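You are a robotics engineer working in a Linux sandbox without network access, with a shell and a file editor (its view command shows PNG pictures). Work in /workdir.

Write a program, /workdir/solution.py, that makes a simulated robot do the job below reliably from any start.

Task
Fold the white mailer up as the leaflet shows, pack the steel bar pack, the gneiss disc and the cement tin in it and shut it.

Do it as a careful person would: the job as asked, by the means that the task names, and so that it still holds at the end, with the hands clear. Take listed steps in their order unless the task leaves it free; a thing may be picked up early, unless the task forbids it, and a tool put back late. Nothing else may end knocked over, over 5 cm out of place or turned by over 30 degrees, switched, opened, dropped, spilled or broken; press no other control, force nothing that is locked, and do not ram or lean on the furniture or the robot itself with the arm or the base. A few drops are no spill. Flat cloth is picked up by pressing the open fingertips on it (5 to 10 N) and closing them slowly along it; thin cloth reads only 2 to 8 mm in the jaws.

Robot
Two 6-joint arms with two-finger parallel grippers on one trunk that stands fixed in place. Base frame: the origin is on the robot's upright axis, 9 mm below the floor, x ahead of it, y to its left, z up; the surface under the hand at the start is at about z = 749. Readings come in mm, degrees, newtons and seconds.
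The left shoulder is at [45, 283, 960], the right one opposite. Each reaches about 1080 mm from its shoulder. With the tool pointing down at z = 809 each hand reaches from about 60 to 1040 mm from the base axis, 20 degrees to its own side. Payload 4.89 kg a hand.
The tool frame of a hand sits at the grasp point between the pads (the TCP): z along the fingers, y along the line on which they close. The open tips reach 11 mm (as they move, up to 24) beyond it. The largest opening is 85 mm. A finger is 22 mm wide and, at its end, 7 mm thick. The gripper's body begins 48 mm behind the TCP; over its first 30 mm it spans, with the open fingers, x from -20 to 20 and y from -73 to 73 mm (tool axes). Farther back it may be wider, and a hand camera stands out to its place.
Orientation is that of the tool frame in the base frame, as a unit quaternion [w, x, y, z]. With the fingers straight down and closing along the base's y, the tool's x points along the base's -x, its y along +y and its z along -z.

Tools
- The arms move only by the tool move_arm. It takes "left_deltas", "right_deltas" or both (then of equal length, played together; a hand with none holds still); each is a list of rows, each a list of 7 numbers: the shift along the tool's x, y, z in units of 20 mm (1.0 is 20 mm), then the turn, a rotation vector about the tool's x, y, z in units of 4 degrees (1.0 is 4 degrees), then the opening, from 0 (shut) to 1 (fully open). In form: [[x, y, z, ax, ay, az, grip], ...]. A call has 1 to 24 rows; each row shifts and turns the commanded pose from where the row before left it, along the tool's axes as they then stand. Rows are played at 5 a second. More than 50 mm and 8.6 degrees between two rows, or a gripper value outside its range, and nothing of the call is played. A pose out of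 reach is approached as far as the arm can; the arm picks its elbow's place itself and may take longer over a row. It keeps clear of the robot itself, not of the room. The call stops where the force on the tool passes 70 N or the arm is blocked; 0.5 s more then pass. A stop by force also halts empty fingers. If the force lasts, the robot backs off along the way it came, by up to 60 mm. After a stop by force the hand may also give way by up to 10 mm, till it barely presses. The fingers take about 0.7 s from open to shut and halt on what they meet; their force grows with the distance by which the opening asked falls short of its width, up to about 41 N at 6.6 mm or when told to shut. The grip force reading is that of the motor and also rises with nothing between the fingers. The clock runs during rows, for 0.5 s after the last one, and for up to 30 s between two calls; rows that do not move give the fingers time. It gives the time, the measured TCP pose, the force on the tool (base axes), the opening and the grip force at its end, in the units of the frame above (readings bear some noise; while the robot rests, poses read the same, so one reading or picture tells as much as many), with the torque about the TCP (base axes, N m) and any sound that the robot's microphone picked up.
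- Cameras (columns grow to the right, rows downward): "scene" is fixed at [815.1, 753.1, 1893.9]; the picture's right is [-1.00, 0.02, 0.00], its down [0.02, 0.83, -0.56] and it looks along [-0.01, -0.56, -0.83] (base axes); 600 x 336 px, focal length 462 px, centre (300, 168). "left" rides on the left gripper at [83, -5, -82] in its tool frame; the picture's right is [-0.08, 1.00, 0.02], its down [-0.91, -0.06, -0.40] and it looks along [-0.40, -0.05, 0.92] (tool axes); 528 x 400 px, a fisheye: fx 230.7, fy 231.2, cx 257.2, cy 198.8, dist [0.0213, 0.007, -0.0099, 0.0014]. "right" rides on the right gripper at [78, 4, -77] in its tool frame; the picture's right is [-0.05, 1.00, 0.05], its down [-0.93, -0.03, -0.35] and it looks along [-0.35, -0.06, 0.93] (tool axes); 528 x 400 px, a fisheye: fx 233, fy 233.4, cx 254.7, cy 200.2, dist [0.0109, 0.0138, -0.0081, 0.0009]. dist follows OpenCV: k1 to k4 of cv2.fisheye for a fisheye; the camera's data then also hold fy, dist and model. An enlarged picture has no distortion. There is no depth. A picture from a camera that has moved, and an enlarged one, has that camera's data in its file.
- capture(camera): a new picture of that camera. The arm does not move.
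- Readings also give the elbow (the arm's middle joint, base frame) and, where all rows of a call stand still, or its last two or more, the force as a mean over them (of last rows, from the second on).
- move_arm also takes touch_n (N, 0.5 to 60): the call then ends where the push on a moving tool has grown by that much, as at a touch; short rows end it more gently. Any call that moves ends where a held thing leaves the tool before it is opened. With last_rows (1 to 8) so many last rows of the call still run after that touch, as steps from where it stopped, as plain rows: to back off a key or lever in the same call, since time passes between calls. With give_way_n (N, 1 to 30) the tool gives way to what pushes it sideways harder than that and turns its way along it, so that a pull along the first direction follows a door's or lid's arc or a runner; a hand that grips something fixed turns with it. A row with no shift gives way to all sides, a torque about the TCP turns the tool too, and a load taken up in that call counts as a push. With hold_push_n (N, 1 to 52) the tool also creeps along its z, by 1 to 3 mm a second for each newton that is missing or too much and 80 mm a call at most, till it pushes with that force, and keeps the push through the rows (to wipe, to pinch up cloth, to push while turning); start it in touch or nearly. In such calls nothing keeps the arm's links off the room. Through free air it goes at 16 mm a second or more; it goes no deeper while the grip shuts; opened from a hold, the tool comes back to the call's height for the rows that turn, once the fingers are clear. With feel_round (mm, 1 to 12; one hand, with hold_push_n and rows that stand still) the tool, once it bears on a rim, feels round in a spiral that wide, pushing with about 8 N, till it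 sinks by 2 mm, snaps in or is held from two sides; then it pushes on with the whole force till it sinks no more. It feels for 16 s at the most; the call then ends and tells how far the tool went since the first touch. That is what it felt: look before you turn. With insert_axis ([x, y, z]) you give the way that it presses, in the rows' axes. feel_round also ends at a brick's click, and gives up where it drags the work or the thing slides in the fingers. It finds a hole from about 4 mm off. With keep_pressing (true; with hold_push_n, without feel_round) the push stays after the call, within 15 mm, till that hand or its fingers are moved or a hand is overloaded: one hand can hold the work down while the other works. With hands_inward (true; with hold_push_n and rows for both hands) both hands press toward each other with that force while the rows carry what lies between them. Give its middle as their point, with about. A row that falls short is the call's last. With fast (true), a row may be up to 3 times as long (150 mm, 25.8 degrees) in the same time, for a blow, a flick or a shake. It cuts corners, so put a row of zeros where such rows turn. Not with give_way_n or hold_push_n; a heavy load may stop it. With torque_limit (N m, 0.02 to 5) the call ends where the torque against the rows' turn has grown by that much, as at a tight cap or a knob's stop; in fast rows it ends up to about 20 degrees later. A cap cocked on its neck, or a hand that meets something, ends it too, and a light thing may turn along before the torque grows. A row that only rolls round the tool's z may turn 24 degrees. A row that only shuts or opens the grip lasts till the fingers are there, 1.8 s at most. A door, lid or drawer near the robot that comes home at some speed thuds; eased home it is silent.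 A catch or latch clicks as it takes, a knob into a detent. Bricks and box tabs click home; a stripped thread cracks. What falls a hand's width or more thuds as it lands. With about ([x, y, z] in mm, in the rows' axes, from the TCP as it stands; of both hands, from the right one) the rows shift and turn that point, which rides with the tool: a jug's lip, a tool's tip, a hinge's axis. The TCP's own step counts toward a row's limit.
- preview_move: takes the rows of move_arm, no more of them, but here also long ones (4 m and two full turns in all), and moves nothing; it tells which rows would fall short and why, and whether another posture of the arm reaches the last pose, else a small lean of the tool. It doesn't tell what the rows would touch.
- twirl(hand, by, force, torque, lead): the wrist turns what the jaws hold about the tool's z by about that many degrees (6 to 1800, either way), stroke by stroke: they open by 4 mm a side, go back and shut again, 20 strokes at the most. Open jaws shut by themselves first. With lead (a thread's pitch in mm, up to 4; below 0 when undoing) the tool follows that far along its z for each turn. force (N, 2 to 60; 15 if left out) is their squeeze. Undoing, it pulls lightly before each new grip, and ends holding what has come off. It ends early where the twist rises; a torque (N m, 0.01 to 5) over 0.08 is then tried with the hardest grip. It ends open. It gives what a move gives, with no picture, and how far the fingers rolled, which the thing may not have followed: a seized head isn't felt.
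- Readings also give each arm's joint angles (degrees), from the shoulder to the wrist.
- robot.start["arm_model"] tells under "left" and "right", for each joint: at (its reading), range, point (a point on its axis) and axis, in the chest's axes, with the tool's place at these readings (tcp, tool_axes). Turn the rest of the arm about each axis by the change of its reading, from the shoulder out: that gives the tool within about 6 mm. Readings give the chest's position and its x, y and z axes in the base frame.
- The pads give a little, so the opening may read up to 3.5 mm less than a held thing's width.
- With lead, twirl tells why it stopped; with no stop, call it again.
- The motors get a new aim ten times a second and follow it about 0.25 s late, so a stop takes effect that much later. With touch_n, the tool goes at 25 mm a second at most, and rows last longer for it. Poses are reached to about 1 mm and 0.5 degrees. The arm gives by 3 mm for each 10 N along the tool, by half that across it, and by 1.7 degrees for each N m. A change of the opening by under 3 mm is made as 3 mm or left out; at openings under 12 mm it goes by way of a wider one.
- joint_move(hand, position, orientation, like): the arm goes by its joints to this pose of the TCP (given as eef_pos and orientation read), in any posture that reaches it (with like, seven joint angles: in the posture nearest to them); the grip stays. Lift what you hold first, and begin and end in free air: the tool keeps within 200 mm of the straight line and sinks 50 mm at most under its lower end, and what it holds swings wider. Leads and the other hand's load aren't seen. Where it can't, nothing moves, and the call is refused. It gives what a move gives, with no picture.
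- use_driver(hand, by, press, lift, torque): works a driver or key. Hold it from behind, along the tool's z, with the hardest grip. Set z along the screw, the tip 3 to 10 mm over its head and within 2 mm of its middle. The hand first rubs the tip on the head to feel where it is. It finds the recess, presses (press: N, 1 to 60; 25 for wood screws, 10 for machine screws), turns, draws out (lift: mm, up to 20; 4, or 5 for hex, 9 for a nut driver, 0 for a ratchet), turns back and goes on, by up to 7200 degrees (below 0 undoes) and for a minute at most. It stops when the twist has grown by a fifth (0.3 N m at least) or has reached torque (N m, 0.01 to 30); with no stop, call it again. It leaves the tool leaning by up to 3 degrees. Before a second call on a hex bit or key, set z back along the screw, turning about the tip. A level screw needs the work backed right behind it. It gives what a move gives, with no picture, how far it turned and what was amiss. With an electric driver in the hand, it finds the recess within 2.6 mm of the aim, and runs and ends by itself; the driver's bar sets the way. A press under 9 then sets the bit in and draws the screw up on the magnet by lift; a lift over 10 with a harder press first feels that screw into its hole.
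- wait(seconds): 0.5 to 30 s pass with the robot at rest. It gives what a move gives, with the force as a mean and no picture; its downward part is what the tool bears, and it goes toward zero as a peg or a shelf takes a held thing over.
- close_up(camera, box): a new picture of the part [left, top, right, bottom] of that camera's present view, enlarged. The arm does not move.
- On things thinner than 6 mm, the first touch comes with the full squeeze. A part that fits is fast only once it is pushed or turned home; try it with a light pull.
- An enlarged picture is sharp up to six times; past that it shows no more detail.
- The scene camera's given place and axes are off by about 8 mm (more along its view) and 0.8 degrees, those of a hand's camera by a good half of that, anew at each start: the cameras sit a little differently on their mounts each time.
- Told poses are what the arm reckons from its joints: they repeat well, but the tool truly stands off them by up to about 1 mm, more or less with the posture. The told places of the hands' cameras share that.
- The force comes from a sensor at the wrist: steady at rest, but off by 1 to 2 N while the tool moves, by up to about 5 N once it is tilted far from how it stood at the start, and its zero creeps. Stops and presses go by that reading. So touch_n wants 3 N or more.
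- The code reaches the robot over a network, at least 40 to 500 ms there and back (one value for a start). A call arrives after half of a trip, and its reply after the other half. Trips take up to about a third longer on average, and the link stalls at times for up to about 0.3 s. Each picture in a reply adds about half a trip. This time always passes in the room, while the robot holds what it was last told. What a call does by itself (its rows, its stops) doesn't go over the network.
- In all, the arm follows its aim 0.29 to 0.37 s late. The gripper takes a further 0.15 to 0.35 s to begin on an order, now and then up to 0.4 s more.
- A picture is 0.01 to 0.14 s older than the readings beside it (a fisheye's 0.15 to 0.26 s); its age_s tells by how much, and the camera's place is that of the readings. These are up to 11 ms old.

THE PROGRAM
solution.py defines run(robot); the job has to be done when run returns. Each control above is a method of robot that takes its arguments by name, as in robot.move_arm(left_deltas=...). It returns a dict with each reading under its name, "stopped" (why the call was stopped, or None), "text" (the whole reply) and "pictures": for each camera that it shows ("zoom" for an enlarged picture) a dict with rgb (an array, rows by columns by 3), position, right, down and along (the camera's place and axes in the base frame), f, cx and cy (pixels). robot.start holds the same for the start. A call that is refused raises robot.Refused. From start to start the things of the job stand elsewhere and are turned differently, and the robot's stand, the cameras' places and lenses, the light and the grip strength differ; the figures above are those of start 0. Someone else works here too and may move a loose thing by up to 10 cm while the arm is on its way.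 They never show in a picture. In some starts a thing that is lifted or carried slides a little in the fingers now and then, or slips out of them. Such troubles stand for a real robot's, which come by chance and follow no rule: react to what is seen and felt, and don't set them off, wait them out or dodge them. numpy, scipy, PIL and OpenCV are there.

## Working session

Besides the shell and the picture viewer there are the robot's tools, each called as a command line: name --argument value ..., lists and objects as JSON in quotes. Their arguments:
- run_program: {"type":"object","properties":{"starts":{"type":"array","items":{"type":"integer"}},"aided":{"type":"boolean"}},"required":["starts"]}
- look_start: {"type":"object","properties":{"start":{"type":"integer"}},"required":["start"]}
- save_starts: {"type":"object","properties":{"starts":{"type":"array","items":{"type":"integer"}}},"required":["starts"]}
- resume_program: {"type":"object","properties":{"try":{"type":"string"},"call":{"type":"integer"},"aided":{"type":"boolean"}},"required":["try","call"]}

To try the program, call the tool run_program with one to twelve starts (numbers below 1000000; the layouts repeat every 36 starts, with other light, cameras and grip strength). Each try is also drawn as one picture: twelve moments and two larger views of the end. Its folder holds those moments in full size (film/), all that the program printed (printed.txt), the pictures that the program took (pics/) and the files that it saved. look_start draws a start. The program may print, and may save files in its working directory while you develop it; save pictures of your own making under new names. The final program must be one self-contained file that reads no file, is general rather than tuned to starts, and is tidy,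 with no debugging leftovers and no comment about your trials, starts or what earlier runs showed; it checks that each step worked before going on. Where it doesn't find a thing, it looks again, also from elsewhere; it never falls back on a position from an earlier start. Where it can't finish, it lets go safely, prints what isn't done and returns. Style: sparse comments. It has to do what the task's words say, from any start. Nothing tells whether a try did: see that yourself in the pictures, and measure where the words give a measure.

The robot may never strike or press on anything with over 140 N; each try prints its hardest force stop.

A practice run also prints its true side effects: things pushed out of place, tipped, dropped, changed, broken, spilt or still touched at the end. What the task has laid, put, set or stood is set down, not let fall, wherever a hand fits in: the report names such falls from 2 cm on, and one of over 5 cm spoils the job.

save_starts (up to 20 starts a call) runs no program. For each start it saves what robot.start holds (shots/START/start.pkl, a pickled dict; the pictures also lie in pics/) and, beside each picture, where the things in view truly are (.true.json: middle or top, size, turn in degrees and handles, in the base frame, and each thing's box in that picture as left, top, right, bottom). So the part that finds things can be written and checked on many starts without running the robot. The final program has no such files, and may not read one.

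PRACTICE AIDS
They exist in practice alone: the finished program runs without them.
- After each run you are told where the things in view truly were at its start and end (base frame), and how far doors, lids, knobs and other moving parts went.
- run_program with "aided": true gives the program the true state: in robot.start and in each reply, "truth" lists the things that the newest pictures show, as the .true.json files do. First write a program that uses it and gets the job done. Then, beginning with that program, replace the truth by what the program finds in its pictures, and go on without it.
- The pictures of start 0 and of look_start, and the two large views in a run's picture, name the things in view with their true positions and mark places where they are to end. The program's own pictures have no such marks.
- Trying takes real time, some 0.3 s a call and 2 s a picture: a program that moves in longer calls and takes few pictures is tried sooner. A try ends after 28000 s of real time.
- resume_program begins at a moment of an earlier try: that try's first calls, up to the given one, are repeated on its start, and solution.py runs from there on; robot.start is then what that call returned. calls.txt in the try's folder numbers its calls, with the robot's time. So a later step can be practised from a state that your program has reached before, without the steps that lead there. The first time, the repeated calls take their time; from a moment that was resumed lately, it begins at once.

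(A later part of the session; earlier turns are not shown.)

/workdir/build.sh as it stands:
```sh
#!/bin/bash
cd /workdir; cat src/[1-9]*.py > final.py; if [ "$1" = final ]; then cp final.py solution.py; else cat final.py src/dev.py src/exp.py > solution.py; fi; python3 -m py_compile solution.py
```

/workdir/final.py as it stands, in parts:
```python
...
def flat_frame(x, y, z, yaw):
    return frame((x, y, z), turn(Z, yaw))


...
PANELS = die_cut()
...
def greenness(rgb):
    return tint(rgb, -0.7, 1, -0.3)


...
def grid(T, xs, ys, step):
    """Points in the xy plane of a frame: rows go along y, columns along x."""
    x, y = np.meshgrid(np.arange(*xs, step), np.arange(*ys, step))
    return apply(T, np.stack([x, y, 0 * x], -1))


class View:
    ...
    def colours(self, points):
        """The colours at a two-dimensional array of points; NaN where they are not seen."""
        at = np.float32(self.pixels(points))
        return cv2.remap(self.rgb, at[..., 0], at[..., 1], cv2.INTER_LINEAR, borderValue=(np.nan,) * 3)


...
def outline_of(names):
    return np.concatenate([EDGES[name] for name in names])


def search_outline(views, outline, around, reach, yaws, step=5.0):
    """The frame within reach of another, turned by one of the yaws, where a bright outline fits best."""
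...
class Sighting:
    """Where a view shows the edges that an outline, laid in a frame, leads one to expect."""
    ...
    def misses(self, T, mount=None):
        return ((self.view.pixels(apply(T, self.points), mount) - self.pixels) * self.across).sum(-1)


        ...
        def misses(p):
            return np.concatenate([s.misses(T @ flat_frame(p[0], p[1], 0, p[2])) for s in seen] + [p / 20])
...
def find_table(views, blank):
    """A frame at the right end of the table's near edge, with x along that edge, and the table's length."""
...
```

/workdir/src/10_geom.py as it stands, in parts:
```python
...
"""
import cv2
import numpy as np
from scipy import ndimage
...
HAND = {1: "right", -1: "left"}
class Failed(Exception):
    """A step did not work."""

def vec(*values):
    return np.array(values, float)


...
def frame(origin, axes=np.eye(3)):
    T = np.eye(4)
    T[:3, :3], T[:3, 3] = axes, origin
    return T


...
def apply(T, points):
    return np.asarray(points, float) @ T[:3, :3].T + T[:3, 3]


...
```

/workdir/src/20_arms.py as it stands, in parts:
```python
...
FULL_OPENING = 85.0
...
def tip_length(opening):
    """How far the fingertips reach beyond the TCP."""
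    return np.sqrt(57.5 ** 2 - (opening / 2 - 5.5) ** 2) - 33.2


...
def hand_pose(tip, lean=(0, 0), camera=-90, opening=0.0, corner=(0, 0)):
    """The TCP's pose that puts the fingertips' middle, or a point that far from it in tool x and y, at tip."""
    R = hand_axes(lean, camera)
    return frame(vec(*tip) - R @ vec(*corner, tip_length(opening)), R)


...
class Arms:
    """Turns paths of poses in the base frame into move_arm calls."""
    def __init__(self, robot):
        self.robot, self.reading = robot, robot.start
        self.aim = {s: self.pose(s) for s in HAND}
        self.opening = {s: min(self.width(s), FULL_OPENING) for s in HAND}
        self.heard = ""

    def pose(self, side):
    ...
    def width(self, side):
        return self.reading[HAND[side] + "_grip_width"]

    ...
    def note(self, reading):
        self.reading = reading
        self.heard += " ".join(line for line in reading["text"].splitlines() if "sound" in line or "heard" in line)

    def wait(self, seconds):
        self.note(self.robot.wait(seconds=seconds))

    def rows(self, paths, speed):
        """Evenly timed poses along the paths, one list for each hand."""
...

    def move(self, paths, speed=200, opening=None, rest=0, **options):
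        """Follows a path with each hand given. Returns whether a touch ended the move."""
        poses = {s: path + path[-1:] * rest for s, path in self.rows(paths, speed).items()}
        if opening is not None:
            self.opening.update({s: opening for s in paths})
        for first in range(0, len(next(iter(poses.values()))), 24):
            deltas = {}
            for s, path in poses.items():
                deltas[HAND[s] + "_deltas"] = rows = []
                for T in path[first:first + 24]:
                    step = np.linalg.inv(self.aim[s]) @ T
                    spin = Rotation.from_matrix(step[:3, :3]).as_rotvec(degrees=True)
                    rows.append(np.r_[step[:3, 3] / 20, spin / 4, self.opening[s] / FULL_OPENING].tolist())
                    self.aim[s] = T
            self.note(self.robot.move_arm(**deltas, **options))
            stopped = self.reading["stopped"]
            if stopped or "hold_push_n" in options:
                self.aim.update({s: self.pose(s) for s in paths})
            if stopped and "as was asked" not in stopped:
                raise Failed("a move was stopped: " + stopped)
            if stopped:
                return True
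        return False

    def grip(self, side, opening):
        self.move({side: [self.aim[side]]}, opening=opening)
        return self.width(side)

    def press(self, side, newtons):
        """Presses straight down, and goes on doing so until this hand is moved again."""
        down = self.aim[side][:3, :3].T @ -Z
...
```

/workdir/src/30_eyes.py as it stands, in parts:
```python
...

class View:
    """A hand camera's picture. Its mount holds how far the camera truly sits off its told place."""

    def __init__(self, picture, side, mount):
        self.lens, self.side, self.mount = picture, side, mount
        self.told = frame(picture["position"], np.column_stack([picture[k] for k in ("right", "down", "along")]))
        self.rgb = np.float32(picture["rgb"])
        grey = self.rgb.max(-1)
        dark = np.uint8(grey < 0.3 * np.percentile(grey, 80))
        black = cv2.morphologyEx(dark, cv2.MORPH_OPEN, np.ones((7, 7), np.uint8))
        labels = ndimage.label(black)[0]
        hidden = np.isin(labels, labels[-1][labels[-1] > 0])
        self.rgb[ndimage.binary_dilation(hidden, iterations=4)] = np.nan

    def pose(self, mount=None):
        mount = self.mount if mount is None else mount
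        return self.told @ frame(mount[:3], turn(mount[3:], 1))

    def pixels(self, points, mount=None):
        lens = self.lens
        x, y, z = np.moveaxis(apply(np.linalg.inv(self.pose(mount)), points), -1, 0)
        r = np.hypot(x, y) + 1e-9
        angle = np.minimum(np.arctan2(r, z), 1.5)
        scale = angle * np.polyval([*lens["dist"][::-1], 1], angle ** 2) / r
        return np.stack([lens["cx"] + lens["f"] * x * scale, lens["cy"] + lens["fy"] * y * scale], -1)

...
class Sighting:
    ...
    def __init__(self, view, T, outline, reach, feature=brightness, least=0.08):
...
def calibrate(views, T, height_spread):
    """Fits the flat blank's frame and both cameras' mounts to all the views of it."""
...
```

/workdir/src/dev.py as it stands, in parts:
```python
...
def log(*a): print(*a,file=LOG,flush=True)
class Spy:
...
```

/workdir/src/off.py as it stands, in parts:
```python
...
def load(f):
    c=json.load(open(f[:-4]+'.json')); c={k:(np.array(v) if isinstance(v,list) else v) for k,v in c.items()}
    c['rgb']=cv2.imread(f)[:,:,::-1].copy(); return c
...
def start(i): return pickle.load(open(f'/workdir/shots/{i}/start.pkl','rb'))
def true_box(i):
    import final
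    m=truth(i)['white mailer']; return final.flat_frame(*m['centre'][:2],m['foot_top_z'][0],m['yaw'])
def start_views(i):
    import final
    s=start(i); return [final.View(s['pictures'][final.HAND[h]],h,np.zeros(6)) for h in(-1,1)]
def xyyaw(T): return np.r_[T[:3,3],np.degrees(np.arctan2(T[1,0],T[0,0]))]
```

View /workdir/pics/m.png

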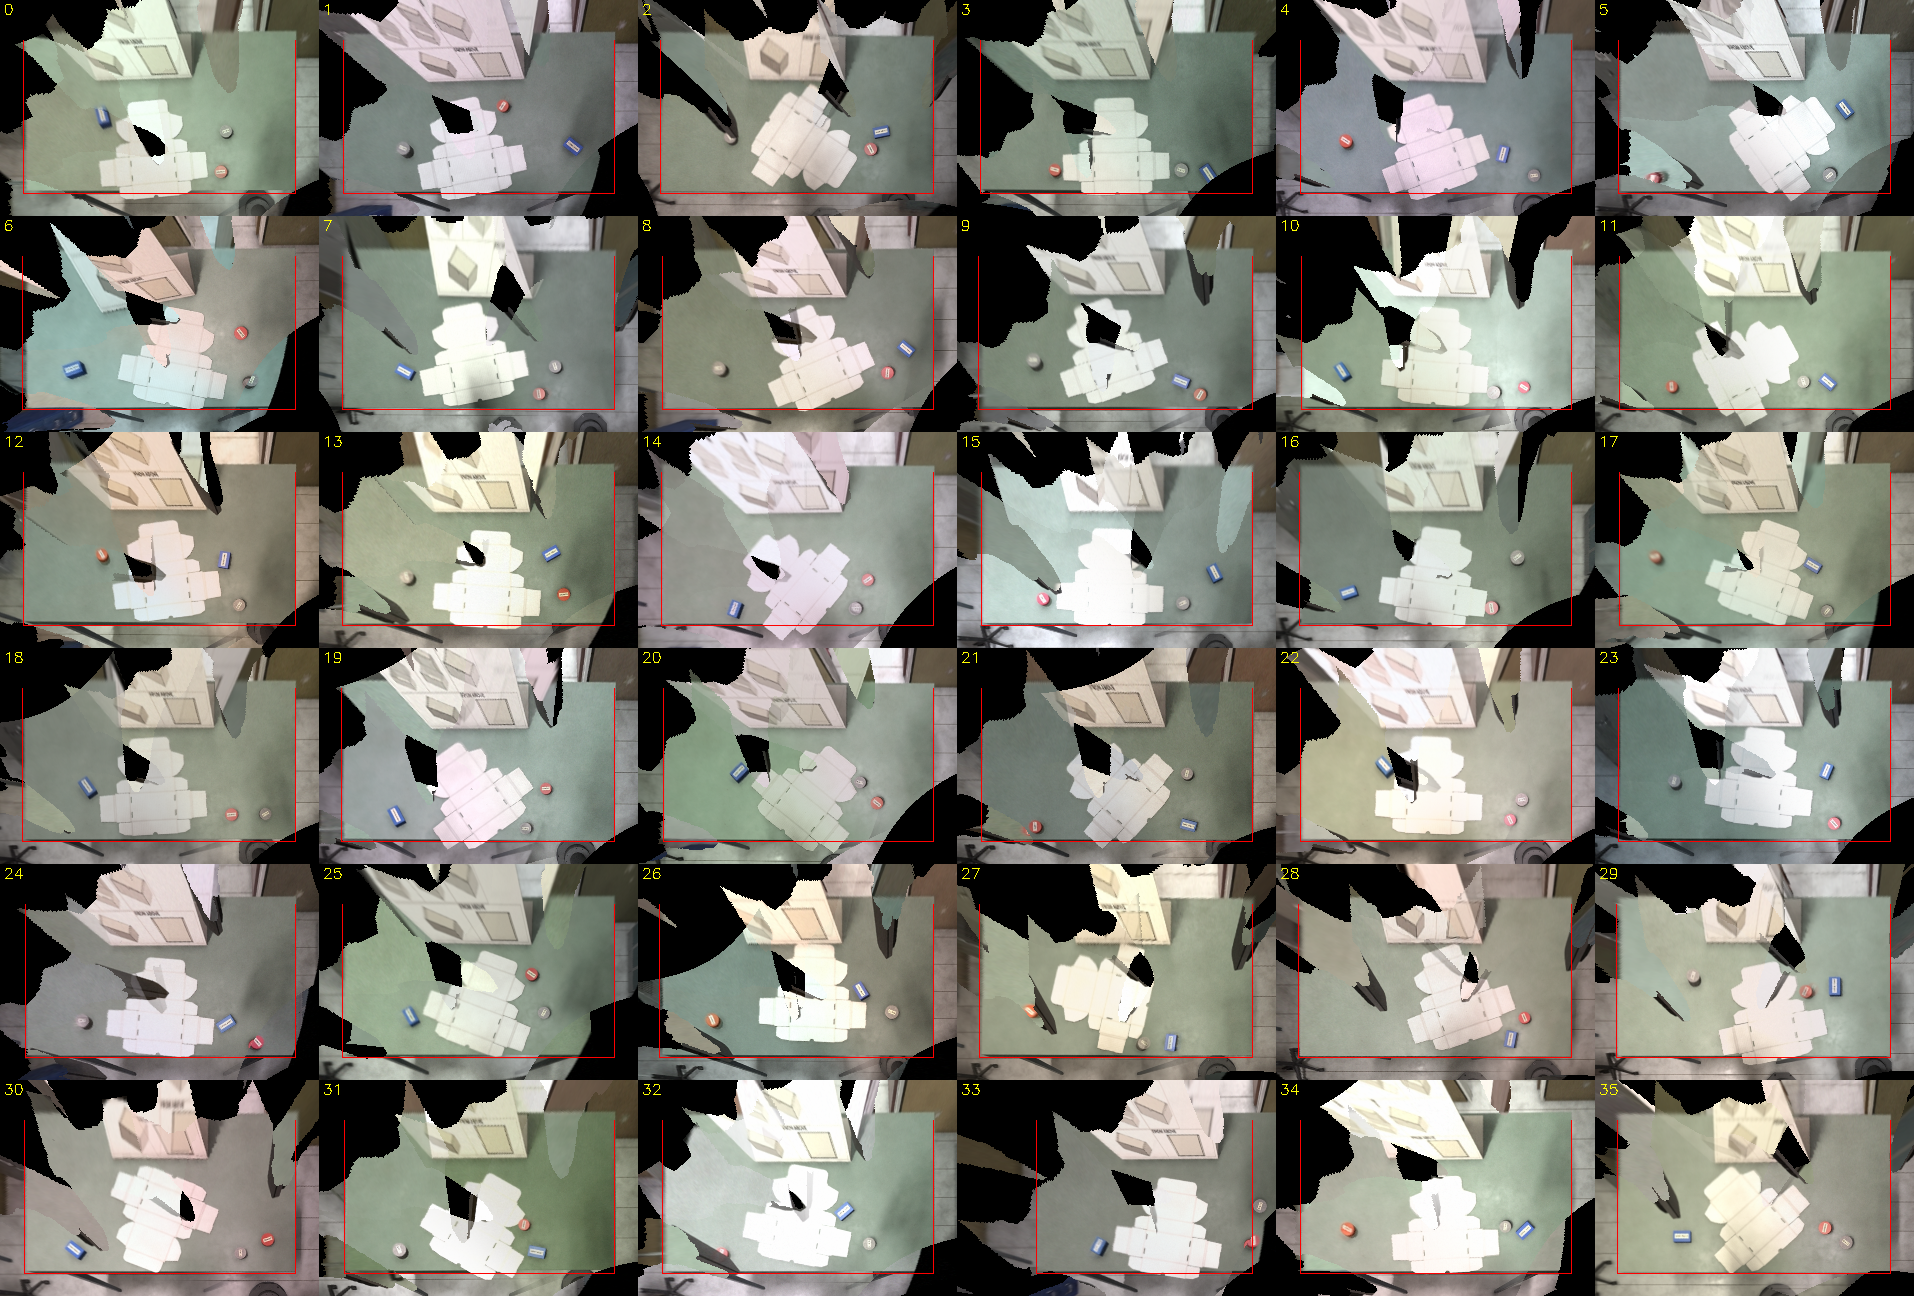

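```bash
cd /workdir && head -8 runs/011_start0/log.txt | cut -c1-160; grep -h "" runs/021_start0/log.txt | cut -c1-175; tail -12 runs/021_start0/solution.py
```

```text
gneiss disc 51.5 39.9
cement tin 52.8 41.1
 13  29.1 table      l[-151  140    0] e0 w0 F[0 1 1] r[150 138   0] e0 w0 F[0 0 1] box [0 0 0 0] 
 14  30.5 caged      l[-131  135    0] e0 w0 F[-1  0  0] r[131 135   0] e0 w0 F[0 0 0] box [0 0 0 0] 
 15  33.5 moved      l[-131  134    0] e1 w0 F[-1  0  0] r[131 134   1] e1 w0 F[-1  0  0] box [-10  -2  -2   0] 
 18  36.2 off        l[-220  -71  170] e1 w0 F[0 0 0] r[220 -71 169] e1 w0 F[0 0 1] box [-10  -2  -2   0] 
 24  54.8 lifted     l[  0 -30  12] e0 w86 F[ 0 -4 35] r[ -1 235 166] e1 w0 F[0 0 1] box [ 1 -1  0  0] tf=1
 25  56.2 released   l[  0 -30  12] e0 w86 F[ 0 -4 35] r[ -1 315 167] e1 w0 F[0 0 0] box [ 1 -1  0  0] tf=1
  5 154.8 pinched    l[-220  -70  170] e1 w0 F[0 0 0] r[ 50 -61  40] e1 w3 F[0 0 2] box [1 1 0 0] bw=72 fw=90 lbe=90 lfe=91 rbe=89 rfe=92
  6 155.8 shifted    l[-220  -70  170] e1 w0 F[0 0 0] r[ 50 -61  40] e1 w3 F[-1  0  0] box [1 1 0 0] bw=72 fw=90 lbe=90 lfe=91 rbe=89 rfe=92
 10 157.3 lifted     l[-220  -69  170] e1 w0 F[0 1 0] r[ 54 -61  70] e1 w3 F[0 1 0] box [ 1 -1  0 12] bw=72 fw=79 lfe=91 rbe=89 rfe=91 row=4
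 11 159.8 under      l[-229    0    5] e1 w0 F[0 0 0] r[ 53 -61  70] e1 w3 F[-1  1  1] box [ 1 -1  0 12] bw=72 fw=79 lbe=90 lfe=91 rbe=89 rfe=91 row=4
 12 161.2 lowered    l[-229    0    6] e1 w0 F[-1  0  0] r[ 50 -61  40] e1 w3 F[-2  1  4] box [2 1 0 0] bw=72 fw=90 lbe=90 lfe=91 liw=4 low=9 lwt=4 rbe=89 rfe=91
 15 163.5 raised     l[-134    0  102] e1 w0 F[-1  0  1] r[ 50 -61  40] e1 w3 F[0 1 0] box [2 1 0 0] fw=90 lbe=90 lfe=91 liw=6 low=73 lwt=7 rbe=89 rfe=91
 19 167.9 level      l[-83   0  72] e1 w53 F[-1  1  4] r[ 50 -61  40] e1 w3 F[3 0 1] box [2 1 0 0] bw=72 fw=90 lbe=98 lfe=91 liw=31 low=90 lwt=53 rbe=89 rfe=91
 24 175.4 upright    l[-84   0  71] e1 w52 F[-1  0  2] r[130  70 135] e0 w0 F[0 2 1] box [ 6 -3 -3  0] bw=87 fw=90 lbe=91 lfe=91 liw=32 low=90 lwt=56 l=2 rbe=89 rlw=2
 25 176.8 roll105    l[-84   0  61] e1 w52 F[0 0 2] r[130  70 135] e0 w0 F[0 2 1] box [ 6 -3 -3  0] bw=87 fw=86 lbe=90 lfe=91 liw=32 low=90 lwt=71 l=2 rbe=89 rlw=2
 26 177.8 roll120    l[-87   0  50] e1 w52 F[0 0 3] r[130  70 135] e0 w0 F[0 2 1] box [ 6 -3 -3  0] bw=87 fw=86 lbe=90 lfe=91 liw=32 low=90 lwt=87 l=2 rbe=89 rlw=2
 27 178.8 roll135    l[-93   0  41] e2 w52 F[2 0 4] r[130  70 135] e0 w0 F[0 2 1] box [ 6 -3 -3  0] bw=87 fw=86 lbe=90 lfe=90 liw=37 low=90 lwt=98 l=2 rbe=89 rlw=2
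 28 179.9 roll150    l[-100    0   34] e2 w52 F[1 0 5] r[130  70 135] e0 w0 F[0 2 1] box [ 6 -3 -3  0] bw=87 fw=86 lbe=90 lfe=90 liw=55 low=90 lwt=98 l=2 rbe=89 rlw=2
 29 180.9 roll160    l[-106    0   29] e2 w52 F[ 2 -1  4] r[130  70 135] e0 w0 F[0 2 1] box [ 3 -3 -3  0] bw=87 fw=86 lbe=90 lfe=90 liw=62 low=90 lwt=98 l=1 rbe=89 rlw=2
 30 182.3 near       l[-100    0   25] e1 w25 F[1 0 2] r[130  70 135] e0 w0 F[0 2 1] box [-6 -4 -4  0] bw=86 fw=86 lbe=90 lfe=89 liw=62 low=89 lwt=98 rbe=89 rlw=1
 33 184.5 12         l[-100    0   26] e2 w18 F[-1 -1  4] r[130  70 135] e0 w0 F[0 2 1] box [-4 -2 -2  0] bw=88 fw=86 lbe=90 lfe=89 liw=89 low=89 lwt=80 l=1 rbe=89 rlw=2
[]
 36 186.8 shut       l[-100    0   26] e2 w10 F[ 1 -1  5] r[130  70 135] e0 w0 F[0 2 1] box [ 0  0 -1  0] bw=90 fw=86 lbe=90 lfe=90 liw=110 low=90 lwt=70 l=2 rbe=89 rlw=2
[]
 39 188.9 open       l[-100    0   27] e2 w30 F[0 0 0] r[130  70 135] e0 w0 F[0 2 1] box [-1  1 -1  0] bw=90 fw=86 lbe=90 lfe=90 liw=101 low=90 lwt=78 l=1 rbe=89 rlw=2
[]
 40 190.9 let go     l[-100    0   27] e2 w30 F[0 0 0] r[130 130 135] e0 w0 F[0 2 1] box [-1  1 -1  0] bw=90 fw=86 lbe=90 lfe=90 liw=101 low=90 lwt=78 l=1 rbe=89 rlw=2
 43 192.3 up         l[-101    0  105] e1 w30 F[0 0 0] r[130 130 135] e0 w0 F[0 1 0] box [-1  1 -1  0] bw=90 fw=86 lbe=90 lfe=90 liw=101 low=90 lwt=78 l=1 rlw=2 tf=1
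[]
PICS=True
PICS=True
WATCH=((-100,0,40),70)
def run(robot):
    r=Spy(robot); a=Arms(r); f=Folder(a); f.box=r.box(); z=f.box[2,3]
    try:
        a.opening={1:0,-1:0}
        a.let_up(-1); f.go(-1,f.nudged(-1,-20,0,90),f.aside(-1))
        f.roll_side(-1,0)
        f.go(1,f.at((130,130,135),(45,0),0),speed=80); f.trace('let go')
        f.go(-1,f.nudged(-1,0,0,80)); f.trace('up',2)
    except Exception: log(traceback.format_exc()); f.trace('error',2)
```

```bash
cd /workdir && python3 - <<'EOF'
s=open('/workdir/src/30_eyes.py').read()
i=s.index("    def __init__(self, picture, side, mount):"); j=s.index("    def pose(self, mount")
s=s[:i]+'''    def __init__(self, picture, side, mount, hand, opening):
        self.lens, self.side, self.mount = picture, side, mount
        self.told = frame(picture["position"], np.column_stack([picture[k] for k in ("right", "down", "along")]))
        self.rgb = np.float32(picture["rgb"])
        hidden = np.ones(self.rgb.shape[:2], np.uint8)
        cv2.circle(hidden, (round(picture["cx"]), round(picture["cy"])), round(1.08 * picture["f"]), 0, -1)
        for part in finger_shapes(opening):
            hull = cv2.convexHull(np.int32(self.pixels(apply(hand, part))))
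            cv2.fillConvexPoly(hidden, hull, 1)
            cv2.polylines(hidden, [hull], True, 1, 16)
        self.rgb[hidden > 0] = np.nan

'''+s[j:]
s=s.replace('''class View:''','''def finger_shapes(opening):
    """Points that enclose each finger's pad and links, in the tool frame."""
    half, tip = opening / 2, tip_length(opening)
    pad = [(11, half, tip), (11, half + 10, tip), (11, half, tip - 45), (11, half + 13, tip - 45)]
    links = [(18, half, tip - 40), (18, half + 28, tip - 48), (20, 62, -63), (20, 0, -48), (35, 50, -80), (35, 0, -80)]
    return [np.concatenate([np.multiply(part, (x, y, 1)) for x in (-1, 0, 1)]) for part in (pad, links) for y in (-1, 1)]


class View:''')
open('/workdir/src/30_eyes.py','w').write(s)

s=open('/workdir/src/20_arms.py').read()
i=s.index("    def move(self"); j=s.index("    def grip(self")
s=s[:i]+'''    def move(self, paths, speed=200, opening=None, rest=0, **options):
        """Follows a path with each hand given. Returns whether a touch ended the move."""
        poses = {s: path + path[-1:] * rest for s, path in self.rows(paths, speed).items()}
        if opening is not None:
            self.opening.update({s: opening for s in paths})
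        done = 0
        while done < len(next(iter(poses.values()))):
            deltas = {HAND[s] + "_deltas": [self.row_to(s, T) for T in path[done:done + 24]] for s, path in poses.items()}
            self.note(self.robot.move_arm(**deltas, **options))
            stopped = self.reading["stopped"]
            if stopped or "hold_push_n" in options:
                self.aim.update({s: self.pose(s) for s in paths})
            if not stopped:
                done += 24
            elif "as was asked" in stopped:
                return True
            elif "left the tool" not in stopped:
                raise Failed("a move was " + stopped)
            elif self.carrying:
                raise Slipped("it slipped from the fingers")
            else:
                done += int(re.search(r"\\d+|$", stopped).group() or 1)
        return False

    def row_to(self, side, T):
        step, self.aim[side] = np.linalg.inv(self.aim[side]) @ T, T
        spin = Rotation.from_matrix(step[:3, :3]).as_rotvec(degrees=True)
        return np.r_[step[:3, 3] / 20, spin / 4, self.opening[side] / FULL_OPENING].tolist()

'''+s[j:]
s=s.replace('''        self.heard = ""
''','''        self.heard, self.carrying = "", False
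''')
open('/workdir/src/20_arms.py','w').write(s)
s=open('/workdir/src/10_geom.py').read()
s=s.replace("import cv2\n","import re\n\nimport cv2\n").replace('''def vec(''','''class Slipped(Failed):
    """A carried thing has left the fingers."""


def vec(''',1)
open('/workdir/src/10_geom.py','w').write(s)
EOF
cat > src/exp.py <<'EOF'
import pickle
def run(robot):
    r=Spy(robot); a=Arms(r); out=[]
    def snap(tag,start=False):
        if not start: a.wait(0.5)
        for s in(-1,1):
            p=(r.start if start else r.capture(camera=HAND[s]))['pictures'][HAND[s]]
            out.append((tag,p,s,a.pose(s),a.width(s)))
    try:
        snap('start',True)
        a.move({-1:[hand_pose((520,380,1045),camera=180-55)],1:[hand_pose((430,-130,1045),camera=180-55)]},opening=0); snap('a')
        a.move({-1:[hand_pose((620,330,1045),camera=180+55)],1:[hand_pose((560,-130,1045),camera=180+55)]}); snap('b')
        a.move({-1:[hand_pose((640,420,1045),(-20,0),camera=180)],1:[hand_pose((560,-80,1045),(-20,0),camera=180)]}); snap('c')
        pickle.dump((out,r.T),open('views.pkl','wb'))
    except Exception: log(traceback.format_exc())
EOF
./build.sh
```

```text
(no output)
```

run_program --starts '[33,29,22,2]' --aided true

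```text
start 33: the program ran to its end; ended at 14 s after 12 calls; force stops 0; side effects: none; picture: runs/030_start33/film.png
truly, at the start (base frame, mm): white mailer middle [739.0, 128.0, 737.0], turned -150.0 degrees; steel bar pack middle [961.0, 316.0, 744.0], turned 103.0 degrees; white mailer inside top [741.0, 124.0, 739.0], turned -150.0 degrees; gneiss disc middle [545.0, -269.0, 745.0], turned -69.0 degrees; cement tin middle [470.0, -115.0, 745.0], turned 134.0 degrees; white mailer right lid wing middle [733.0, -91.0, 737.0], turned to 0.0 degrees (shut 90.0, open 0.0); white mailer front wall middle [693.0, 208.0, 737.0], turned to 0.0 degrees (shut 90.0, open 0.0); white mailer right front ear middle [583.0, 143.0, 737.0], turned to -0.0 degrees (shut 90.0, open 0.0); white mailer right back ear middle [676.0, -16.0, 737.0], turned to 0.0 degrees (shut 90.0, open 0.0); white mailer left front ear middle [803.0, 271.0, 737.0], turned to -0.0 degrees (shut 90.0, open 0.0); white mailer tuck flap middle [877.0, -107.0, 737.0], turned to -0.0 degrees (shut 90.0, open 0.0); white mailer lid middle [832.0, -32.0, 737.0], turned to -0.0 degrees (shut 90.0, open 0.0); white mailer right outer wall middle [623.0, 60.0, 737.0], turned to 0.0 degrees (shut 90.0, open 0.0); white mailer right inner wall middle [563.0, 25.0, 737.0], turned to 0.0 degrees (shut 90.0, open 0.0); white mailer right wall top middle [593.0, 42.0, 737.0], turned to 0.0 degrees (shut 90.0, open 0.0); white mailer back wall middle [786.0, 47.0, 737.0], turned to -0.0 degrees (shut 90.0, open 0.0)
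truly, at the end (base frame, mm): white mailer middle [739.0, 128.0, 737.0], turned -150.0 degrees; steel bar pack middle [961.0, 316.0, 744.0], turned 103.0 degrees; white mailer inside top [741.0, 124.0, 739.0], turned -150.0 degrees; gneiss disc middle [545.0, -269.0, 745.0], turned -69.0 degrees; cement tin middle [470.0, -115.0, 745.0], turned 134.0 degrees; white mailer right inner wall middle [563.0, 25.0, 737.0], turned to 0.0 degrees (shut 90.0, open 0.0); white mailer right wall top middle [593.0, 42.0, 737.0], turned to 0.0 degrees (shut 90.0, open 0.0); white mailer right back ear middle [676.0, -16.0, 737.0], turned to 0.0 degrees (shut 90.0, open 0.0); white mailer right outer wall middle [623.0, 60.0, 737.0], turned to 0.0 degrees (shut 90.0, open 0.0); white mailer right lid wing middle [733.0, -91.0, 737.0], turned to 0.0 degrees (shut 90.0, open 0.0); white mailer front wall middle [693.0, 208.0, 737.0], turned to 0.0 degrees (shut 90.0, open 0.0); white mailer right front ear middle [583.0, 143.0, 737.0], turned to -0.0 degrees (shut 90.0, open 0.0); white mailer left front ear middle [803.0, 271.0, 737.0], turned to -0.0 degrees (shut 90.0, open 0.0); white mailer back wall middle [786.0, 47.0, 737.0], turned to -0.0 degrees (shut 90.0, open 0.0); white mailer lid middle [832.0, -32.0, 737.0], turned to -0.0 degrees (shut 90.0, open 0.0)
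truly, parts that move: white mailer right lid wing turns from 90 (shut) to 0 (open) degrees: 0 at the start, 0 to 0 on the way, 0 at the end; white mailer front wall turns from 90 (shut) to 0 (open) degrees: 0 at the start, 0 to 0 on the way, 0 at the end; white mailer right front ear turns from 90 (shut) to 0 (open) degrees: -0 at the start, -0 to -0 on the way, -0 at the end; white mailer right back ear turns from 90 (shut) to 0 (open) degrees: 0 at the start, 0 to 0 on the way, 0 at the end; white mailer left front ear turns from 90 (shut) to 0 (open) degrees: -0 at the start, -0 to -0 on the way, -0 at the end; white mailer tuck flap turns from 90 (shut) to 0 (open) degrees: -0 at the start, -0 to -0 on the way, -0 at the end; white mailer lid turns from 90 (shut) to 0 (open) degrees: -0 at the start, -0 to -0 on the way, -0 at the end; white mailer right outer wall turns from 90 (shut) to 0 (open) degrees: 0 at the start, 0 to 0 on the way, 0 at the end

start 29: the program ran to its end; ended at 14 s after 12 calls; force stops 0; side effects: none; picture: runs/030_start29/film.png
truly, at the start (base frame, mm): white mailer middle [484.0, 442.0, 742.0], turned -88.0 degrees; steel bar pack middle [631.0, 138.0, 749.0], turned -9.0 degrees; white mailer inside top [488.0, 442.0, 744.0], turned -88.0 degrees; gneiss disc middle [763.0, 745.0, 750.0], turned -28.0 degrees; cement tin middle [628.0, 262.0, 750.0], turned -35.0 degrees; white mailer left inner wall middle [476.0, 646.0, 742.0], turned to 0.0 degrees (shut 90.0, open 0.0); white mailer left wall top middle [478.0, 612.0, 742.0], turned to 0.0 degrees (shut 90.0, open 0.0); white mailer left front ear middle [388.0, 566.0, 742.0], turned to -0.0 degrees (shut 90.0, open 0.0); white mailer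 left outer wall middle [479.0, 577.0, 742.0], turned to 0.0 degrees (shut 90.0, open 0.0); white mailer left back ear middle [571.0, 573.0, 742.0], turned to 0.0 degrees (shut 90.0, open 0.0); white mailer front wall middle [392.0, 439.0, 742.0], turned to 0.0 degrees (shut 90.0, open 0.0); white mailer back wall middle [577.0, 446.0, 742.0], turned to -0.0 degrees (shut 90.0, open 0.0); white mailer left lid wing middle [665.0, 565.0, 742.0], turned to 0.0 degrees (shut 90.0, open 0.0); white mailer right inner wall middle [492.0, 238.0, 742.0], turned to 0.0 degrees (shut 90.0, open 0.0); white mailer right wall top middle [491.0, 273.0, 742.0], turned to 0.0 degrees (shut 90.0, open 0.0); white mailer right outer wall middle [490.0, 307.0, 742.0], turned to 0.0 degrees (shut 90.0, open 0.0)
truly, at the end (base frame, mm): white mailer middle [484.0, 442.0, 742.0], turned -88.0 degrees; steel bar pack middle [631.0, 138.0, 749.0], turned -9.0 degrees; white mailer inside top [488.0, 442.0, 744.0], turned -88.0 degrees; gneiss disc middle [763.0, 745.0, 750.0], turned -28.0 degrees; cement tin middle [628.0, 262.0, 750.0], turned -35.0 degrees; white mailer lid middle [669.0, 449.0, 742.0], turned to -0.0 degrees (shut 90.0, open 0.0); white mailer back wall middle [577.0, 446.0, 742.0], turned to -0.0 degrees (shut 90.0, open 0.0); white mailer right lid wing middle [674.0, 334.0, 742.0], turned to 0.0 degrees (shut 90.0, open 0.0); white mailer right back ear middle [581.0, 319.0, 742.0], turned to 0.0 degrees (shut 90.0, open 0.0); white mailer tuck flap middle [756.0, 453.0, 742.0], turned to -0.0 degrees (shut 90.0, open 0.0); white mailer left lid wing middle [665.0, 565.0, 742.0], turned to 0.0 degrees (shut 90.0, open 0.0); white mailer left back ear middle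 [571.0, 573.0, 742.0], turned to 0.0 degrees (shut 90.0, open 0.0); white mailer right outer wall middle [490.0, 307.0, 742.0], turned to 0.0 degrees (shut 90.0, open 0.0); white mailer right wall top middle [491.0, 273.0, 742.0], turned to 0.0 degrees (shut 90.0, open 0.0); white mailer left outer wall middle [479.0, 577.0, 742.0], turned to 0.0 degrees (shut 90.0, open 0.0); white mailer right inner wall middle [492.0, 238.0, 742.0], turned to 0.0 degrees (shut 90.0, open 0.0)
truly, parts that move: white mailer left inner wall turns from 90 (shut) to 0 (open) degrees: 0 at the start, 0 to 0 on the way, 0 at the end; white mailer left wall top turns from 90 (shut) to 0 (open) degrees: 0 at the start, 0 to 0 on the way, 0 at the end; white mailer left front ear turns from 90 (shut) to 0 (open) degrees: -0 at the start, -0 to -0 on the way, -0 at the end; white mailer left outer wall turns from 90 (shut) to 0 (open) degrees: 0 at the start, 0 to 0 on the way, 0 at the end; white mailer left back ear turns from 90 (shut) to 0 (open) degrees: 0 at the start, 0 to 0 on the way, 0 at the end; white mailer front wall turns from 90 (shut) to 0 (open) degrees: 0 at the start, 0 to 0 on the way, 0 at the end; white mailer back wall turns from 90 (shut) to 0 (open) degrees: -0 at the start, -0 to -0 on the way, -0 at the end; white mailer left lid wing turns from 90 (shut) to 0 (open) degrees: 0 at the start, 0 to 0 on the way, 0 at the end

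start 22: the program ran to its end; ended at 14 s after 12 calls; force stops 0; side effects: none; picture: runs/030_start22/film.png
truly, at the start (base frame, mm): white mailer middle [769.0, 111.0, 735.0], turned -133.0 degrees; steel bar pack middle [1012.0, 154.0, 742.0], turned 2.0 degrees; white mailer inside top [772.0, 108.0, 737.0], turned -133.0 degrees; gneiss disc middle [522.0, -216.0, 744.0], turned 59.0 degrees; cement tin middle [489.0, -123.0, 743.0], turned -15.0 degrees; white mailer left front ear middle [787.0, 267.0, 735.0], turned to -0.0 degrees (shut 90.0, open 0.0); white mailer front wall middle [701.0, 174.0, 735.0], turned to 0.0 degrees (shut 90.0, open 0.0); white mailer left outer wall middle [860.0, 210.0, 735.0], turned to 0.0 degrees (shut 90.0, open 0.0); white mailer right front ear middle [615.0, 79.0, 735.0], turned to -0.0 degrees (shut 90.0, open 0.0); white mailer left wall top middle [884.0, 236.0, 735.0], turned to 0.0 degrees (shut 90.0, open 0.0); white mailer right inner wall middle [631.0, -40.0, 735.0], turned to 0.0 degrees (shut 90.0, open 0.0); white mailer left inner wall middle [907.0, 261.0, 735.0], turned to 0.0 degrees (shut 90.0, open 0.0); white mailer right wall top middle [654.0, -14.0, 735.0], turned to 0.0 degrees (shut 90.0, open 0.0); white mailer right outer wall middle [678.0, 11.0, 735.0], turned to 0.0 degrees (shut 90.0, open 0.0); white mailer right back ear middle [750.0, -45.0, 735.0], turned to 0.0 degrees (shut 90.0, open 0.0); white mailer left back ear middle [923.0, 143.0, 735.0], turned to 0.0 degrees (shut 90.0, open 0.0)
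truly, at the end (base frame, mm): white mailer middle [769.0, 111.0, 735.0], turned -133.0 degrees; steel bar pack middle [1012.0, 154.0, 742.0], turned 2.0 degrees; white mailer inside top [772.0, 108.0, 737.0], turned -133.0 degrees; gneiss disc middle [522.0, -216.0, 744.0], turned 59.0 degrees; cement tin middle [489.0, -123.0, 743.0], turned -15.0 degrees; white mailer right inner wall middle [631.0, -40.0, 735.0], turned to 0.0 degrees (shut 90.0, open 0.0); white mailer right wall top middle [654.0, -14.0, 735.0], turned to 0.0 degrees (shut 90.0, open 0.0); white mailer right outer wall middle [678.0, 11.0, 735.0], turned to 0.0 degrees (shut 90.0, open 0.0); white mailer right front ear middle [615.0, 79.0, 735.0], turned to -0.0 degrees (shut 90.0, open 0.0); white mailer right back ear middle [750.0, -45.0, 735.0], turned to 0.0 degrees (shut 90.0, open 0.0); white mailer left front ear middle [787.0, 267.0, 735.0], turned to -0.0 degrees (shut 90.0, open 0.0); white mailer front wall middle [701.0, 174.0, 735.0], turned to 0.0 degrees (shut 90.0, open 0.0); white mailer right lid wing middle [828.0, -100.0, 735.0], turned to 0.0 degrees (shut 90.0, open 0.0)
truly, parts that move: white mailer left front ear turns from 90 (shut) to 0 (open) degrees: -0 at the start, -0 to -0 on the way, -0 at the end; white mailer front wall turns from 90 (shut) to 0 (open) degrees: 0 at the start, 0 to 0 on the way, 0 at the end; white mailer left outer wall turns from 90 (shut) to 0 (open) degrees: 0 at the start, 0 to 0 on the way, 0 at the end; white mailer right front ear turns from 90 (shut) to 0 (open) degrees: -0 at the start, -0 to -0 on the way, -0 at the end; white mailer left wall top turns from 90 (shut) to 0 (open) degrees: 0 at the start, 0 to 0 on the way,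 0 at the end; white mailer right inner wall turns from 90 (shut) to 0 (open) degrees: 0 at the start, 0 to 0 on the way, 0 at the end; white mailer left inner wall turns from 90 (shut) to 0 (open) degrees: 0 at the start, 0 to 0 on the way, 0 at the end; white mailer right wall top turns from 90 (shut) to 0 (open) degrees: 0 at the start, 0 to 0 on the way, 0 at the end

start 2: the program ran to its end; ended at 13 s after 12 calls; force stops 0; side effects: none; picture: runs/030_start2/film.png
truly, at the start (base frame, mm): white mailer middle [678.0, 435.0, 746.0], turned 139.0 degrees; steel bar pack middle [639.0, 37.0, 753.0], turned 94.0 degrees; white mailer inside top [675.0, 432.0, 748.0], turned 139.0 degrees; gneiss disc middle [692.0, 694.0, 754.0], turned 26.0 degrees; cement tin middle [570.0, 90.0, 754.0], turned -160.0 degrees; white mailer right back ear middle [521.0, 449.0, 746.0], turned to 0.0 degrees (shut 90.0, open 0.0); white mailer right inner wall middle [523.0, 569.0, 746.0], turned to 0.0 degrees (shut 90.0, open 0.0); white mailer right wall top middle [549.0, 546.0, 746.0], turned to 0.0 degrees (shut 90.0, open 0.0); white mailer right outer wall middle [576.0, 524.0, 746.0], turned to 0.0 degrees (shut 90.0, open 0.0); white mailer right lid wing middle [469.0, 371.0, 746.0], turned to 0.0 degrees (shut 90.0, open 0.0); white mailer right front ear middle [641.0, 588.0, 746.0], turned to -0.0 degrees (shut 90.0, open 0.0); white mailer left lid wing middle [643.0, 219.0, 746.0], turned to 0.0 degrees (shut 90.0, open 0.0); white mailer tuck flap middle [499.0, 229.0, 746.0], turned to -0.0 degrees (shut 90.0, open 0.0); white mailer back wall middle [616.0, 365.0, 746.0], turned to -0.0 degrees (shut 90.0, open 0.0); white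 mailer lid middle [557.0, 296.0, 746.0], turned to -0.0 degrees (shut 90.0, open 0.0); white mailer front wall middle [738.0, 505.0, 746.0], turned to 0.0 degrees (shut 90.0, open 0.0)
truly, at the end (base frame, mm): white mailer middle [678.0, 435.0, 746.0], turned 139.0 degrees; steel bar pack middle [639.0, 37.0, 753.0], turned 94.0 degrees; white mailer inside top [675.0, 432.0, 748.0], turned 139.0 degrees; gneiss disc middle [692.0, 694.0, 754.0], turned 26.0 degrees; cement tin middle [570.0, 90.0, 754.0], turned -160.0 degrees; white mailer back wall middle [616.0, 365.0, 746.0], turned to -0.0 degrees (shut 90.0, open 0.0); white mailer right back ear middle [521.0, 449.0, 746.0], turned to 0.0 degrees (shut 90.0, open 0.0); white mailer right outer wall middle [576.0, 524.0, 746.0], turned to 0.0 degrees (shut 90.0, open 0.0); white mailer front wall middle [738.0, 505.0, 746.0], turned to 0.0 degrees (shut 90.0, open 0.0); white mailer lid middle [557.0, 296.0, 746.0], turned to -0.0 degrees (shut 90.0, open 0.0); white mailer right wall top middle [549.0, 546.0, 746.0], turned to 0.0 degrees (shut 90.0, open 0.0); white mailer left back ear middle [714.0, 282.0, 746.0], turned to 0.0 degrees (shut 90.0, open 0.0); white mailer left outer wall middle [779.0, 347.0, 746.0], turned to 0.0 degrees (shut 90.0, open 0.0); white mailer right front ear middle [641.0, 588.0, 746.0], turned to -0.0 degrees (shut 90.0, open 0.0); white mailer right lid wing middle [469.0, 371.0, 746.0], turned to 0.0 degrees (shut 90.0, open 0.0); white mailer right inner wall middle [523.0, 569.0, 746.0], turned to 0.0 degrees (shut 90.0, open 0.0)
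truly, parts that move: white mailer right back ear turns from 90 (shut) to 0 (open) degrees: 0 at the start, 0 to 0 on the way, 0 at the end; white mailer right inner wall turns from 90 (shut) to 0 (open) degrees: 0 at the start, 0 to 0 on the way, 0 at the end; white mailer right wall top turns from 90 (shut) to 0 (open) degrees: 0 at the start, 0 to 0 on the way, 0 at the end; white mailer right outer wall turns from 90 (shut) to 0 (open) degrees: 0 at the start, 0 to 0 on the way, 0 at the end; white mailer right lid wing turns from 90 (shut) to 0 (open) degrees: 0 at the start, 0 to 0 on the way, 0 at the end; white mailer right front ear turns from 90 (shut) to 0 (open) degrees: -0 at the start, -0 to -0 on the way, -0 at the end; white mailer left lid wing turns from 90 (shut) to 0 (open) degrees: 0 at the start, 0 to 0 on the way, 0 at the end; white mailer tuck flap turns from 90 (shut) to 0 (open) degrees: -0 at the start, -0 to -0 on the way, -0 at the end
```

```bash
cd /workdir
python3 - <<'EOF'
s=open('/workdir/src/off.py').read()
s=s.replace("s=start(i); return [final.View(s['pictures'][final.HAND[h]],h,np.zeros(6)) for h in(-1,1)]",
"s=start(i); a=final.Arms(type('R',(),{'start':s})); return [final.View(s['pictures'][final.HAND[h]],h,np.zeros(6),a.pose(h),a.width(h)) for h in(-1,1)]")
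s+='''def saved_views(d):
    import final
    o,T=pickle.load(open(f'/workdir/runs/{d}/views.pkl','rb')); M={1:np.zeros(6),-1:np.zeros(6)}
    return [(t,final.View(p,s,M[s],H,w)) for t,p,s,H,w in o],T
def show(ims,cols,f='/workdir/pics/m.png'):
    ims=[np.uint8(np.clip(np.nan_to_num(i),0,255)) for i in ims]; ims=[np.dstack([i]*3) if i.ndim==2 else i[...,::-1] for i in ims]
    h=max(i.shape[0] for i in ims); w=max(i.shape[1] for i in ims); ims=[np.pad(i,((0,h-i.shape[0]+2),(0,w-i.shape[1]+2),(0,0))) for i in ims]
    while len(ims)%cols: ims.append(ims[0]*0)
    cv2.imwrite(f,np.vstack([np.hstack(ims[r:r+cols]) for r in range(0,len(ims),cols)]))
'''
open('/workdir/src/off.py','w').write(s)
EOF
cat > /tmp/t.py <<'EOF'
import sys,time; sys.path[:0]=['/workdir/src','/workdir']
from off import *; from final import *
np.set_printoptions(precision=1,suppress=True,linewidth=200)
O=outline_of(PANELS); ims=[]
for i in (33,29,22,2):
  for use,sp in((('start','a','b'),8),(('start','a','b'),.3),(('start','a','b','c'),.3)):
    A,_=saved_views(f'030_start{i}'); V=[v for t,v in A if t in use]; B=true_box(i)
    T=search_outline(V[:2],O,flat_frame(680,200,745,0),450,range(0,360,4),6.)
    if sp<1: T[2,3]=B[2,3]
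    t=time.time(); T=calibrate(V,T,sp); t=time.time()-t
    E,L=find_table(V,T)
    S=[Sighting(v,T,O,3) for v in V]
    print(i,'%.1fs'%t,xyyaw(np.linalg.inv(B)@T),V[0].mount,V[1].mount,np.array([np.median(abs(s.misses(T)))*1.5 for s in S]),'bias',np.mean([np.median(s.misses(T)) for s in S]).round(2),xyyaw(E).round(),L)
  if i in(29,22): ims+=[v.rgb[::2,::2] for t,v in A if t!='c']
  G=grid(E,(-1300,100),(-100,850),5.3); ims+=[(128+500*greenness(v.colours(G)))[::-1] for t,v in A if t!='c']
show(ims,6)
EOF
python3 /tmp/t.py
```

```text
33 0.2s [-0.  -1.2  0.1  0.3] [ 1.5 -0.4  2.4  0.1  0.3  0. ] [ 6.   9.6 -0.4  0.1  0.1 -0.3] [0.4 0.4 0.4 0.4 0.4 0.4] bias -0.13 [ 410.   -2.  736. -140.] 636.0
33 0.3s [-0.  -1.3 -0.   0.3] [ 1.5 -0.4  2.5  0.1  0.3  0.1] [ 6.   9.5 -0.2  0.1  0.1 -0.3] [0.4 0.4 0.4 0.4 0.4 0.4] bias -0.13 [ 410.   -2.  736. -140.] 636.0
33 0.3s [ 0.1 -1.   0.1  0.3] [ 1.2 -0.2  2.4  0.1  0.2  0.1] [ 5.9  9.2  0.   0.1  0.1 -0.2] [0.4 0.  0.7 0.4 0.4 0.4 0.4 0.4] bias -0.13 [ 410.   -5.  736. -140.] 916.0
29 0.2s [0.4 0.7 3.9 0.3] [-2.6  2.4 -4.4  0.1  0.   0.2] [ 1.2  1.5  6.5  0.2 -0.1 -0.1] [0.4 0.  0.4 0.4 0.4 0.4] bias -0.12 [298. -53. 745. -99.] 848.0
29 0.3s [0.4 0.7 0.  0.3] [-2.6  0.7 -1.   0.1  0.   0.2] [ 1.4 -0.   9.6  0.2 -0.1 -0.2] [0.4 0.4 0.4 0.4 0.4 0.4] bias -0.12 [298. -53. 741. -99.] 848.0
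29 0.4s [0.5 0.6 0.2 0.3] [-2.4 -0.  -1.3  0.1  0.   0.1] [ 1.  -0.1  9.8  0.2 -0.1 -0.1] [0.4 0.4 0.4 0.4 0.4 0.4 0.7 0.4] bias -0.09 [298. -54. 741. -99.] 852.0
22 0.2s [0.4 1.  4.4 0.4] [-2.6  2.9 -0.4  0.1  0.1 -0.2] [ 3.6  2.5  1.5  0.   0.1 -0.3] [0.4 0.4 0.8 0.4 0.4 0.4] bias -0.17 [ 250. -272.  738. -130.] 964.0
22 0.3s [0.4 1.  0.  0.4] [-2.6  1.1  3.2  0.1  0.1 -0.2] [ 3.7  1.   5.4  0.1  0.1 -0.3] [0.4 0.4 0.8 0.4 0.4 0.4] bias -0.17 [ 250. -272.  734. -130.] 964.0
22 0.3s [0.3 1.4 0.1 0.4] [-3.2  0.1  3.3 -0.   0.1 -0.2] [ 4.2  1.1  5.   0.1  0.  -0.2] [0.4 0.4 0.8 0.4 0.4 0.4 0.4 0.4] bias -0.16 [ 245. -270.  734. -130.] 1196.0
2 0.3s [ 0.5  1.1 -3.8 -0.1] [ 1.5  3.2  0.1 -0.   0.  -0.3] [ 2.2 -3.  -1.3  0.1  0.1  0.2] [0.4 0.4 0.4 0.4 0.4 0.4] bias -0.08 [ 341. -153.  741.  -98.] 620.0
2 0.3s [ 0.4  1.1 -0.  -0.1] [ 1.3  4.6 -3.3 -0.   0.  -0.3] [ 2.1 -1.7 -4.4  0.   0.1  0.2] [0.4 0.4 0.4 0.4 0.4 0.4] bias -0.08 [ 341. -153.  745.  -98.] 620.0
2 0.4s [ 0.3  1.1  0.1 -0.1] [ 1.3  4.1 -3.5 -0.1  0.  -0.3] [ 1.7 -1.8 -4.2  0.1  0.2  0.3] [0.4 0.  0.4 0.6 0.4 0.4 0.4 0.4] bias -0.13 [ 341. -153.  745.  -98.] 620.0
```

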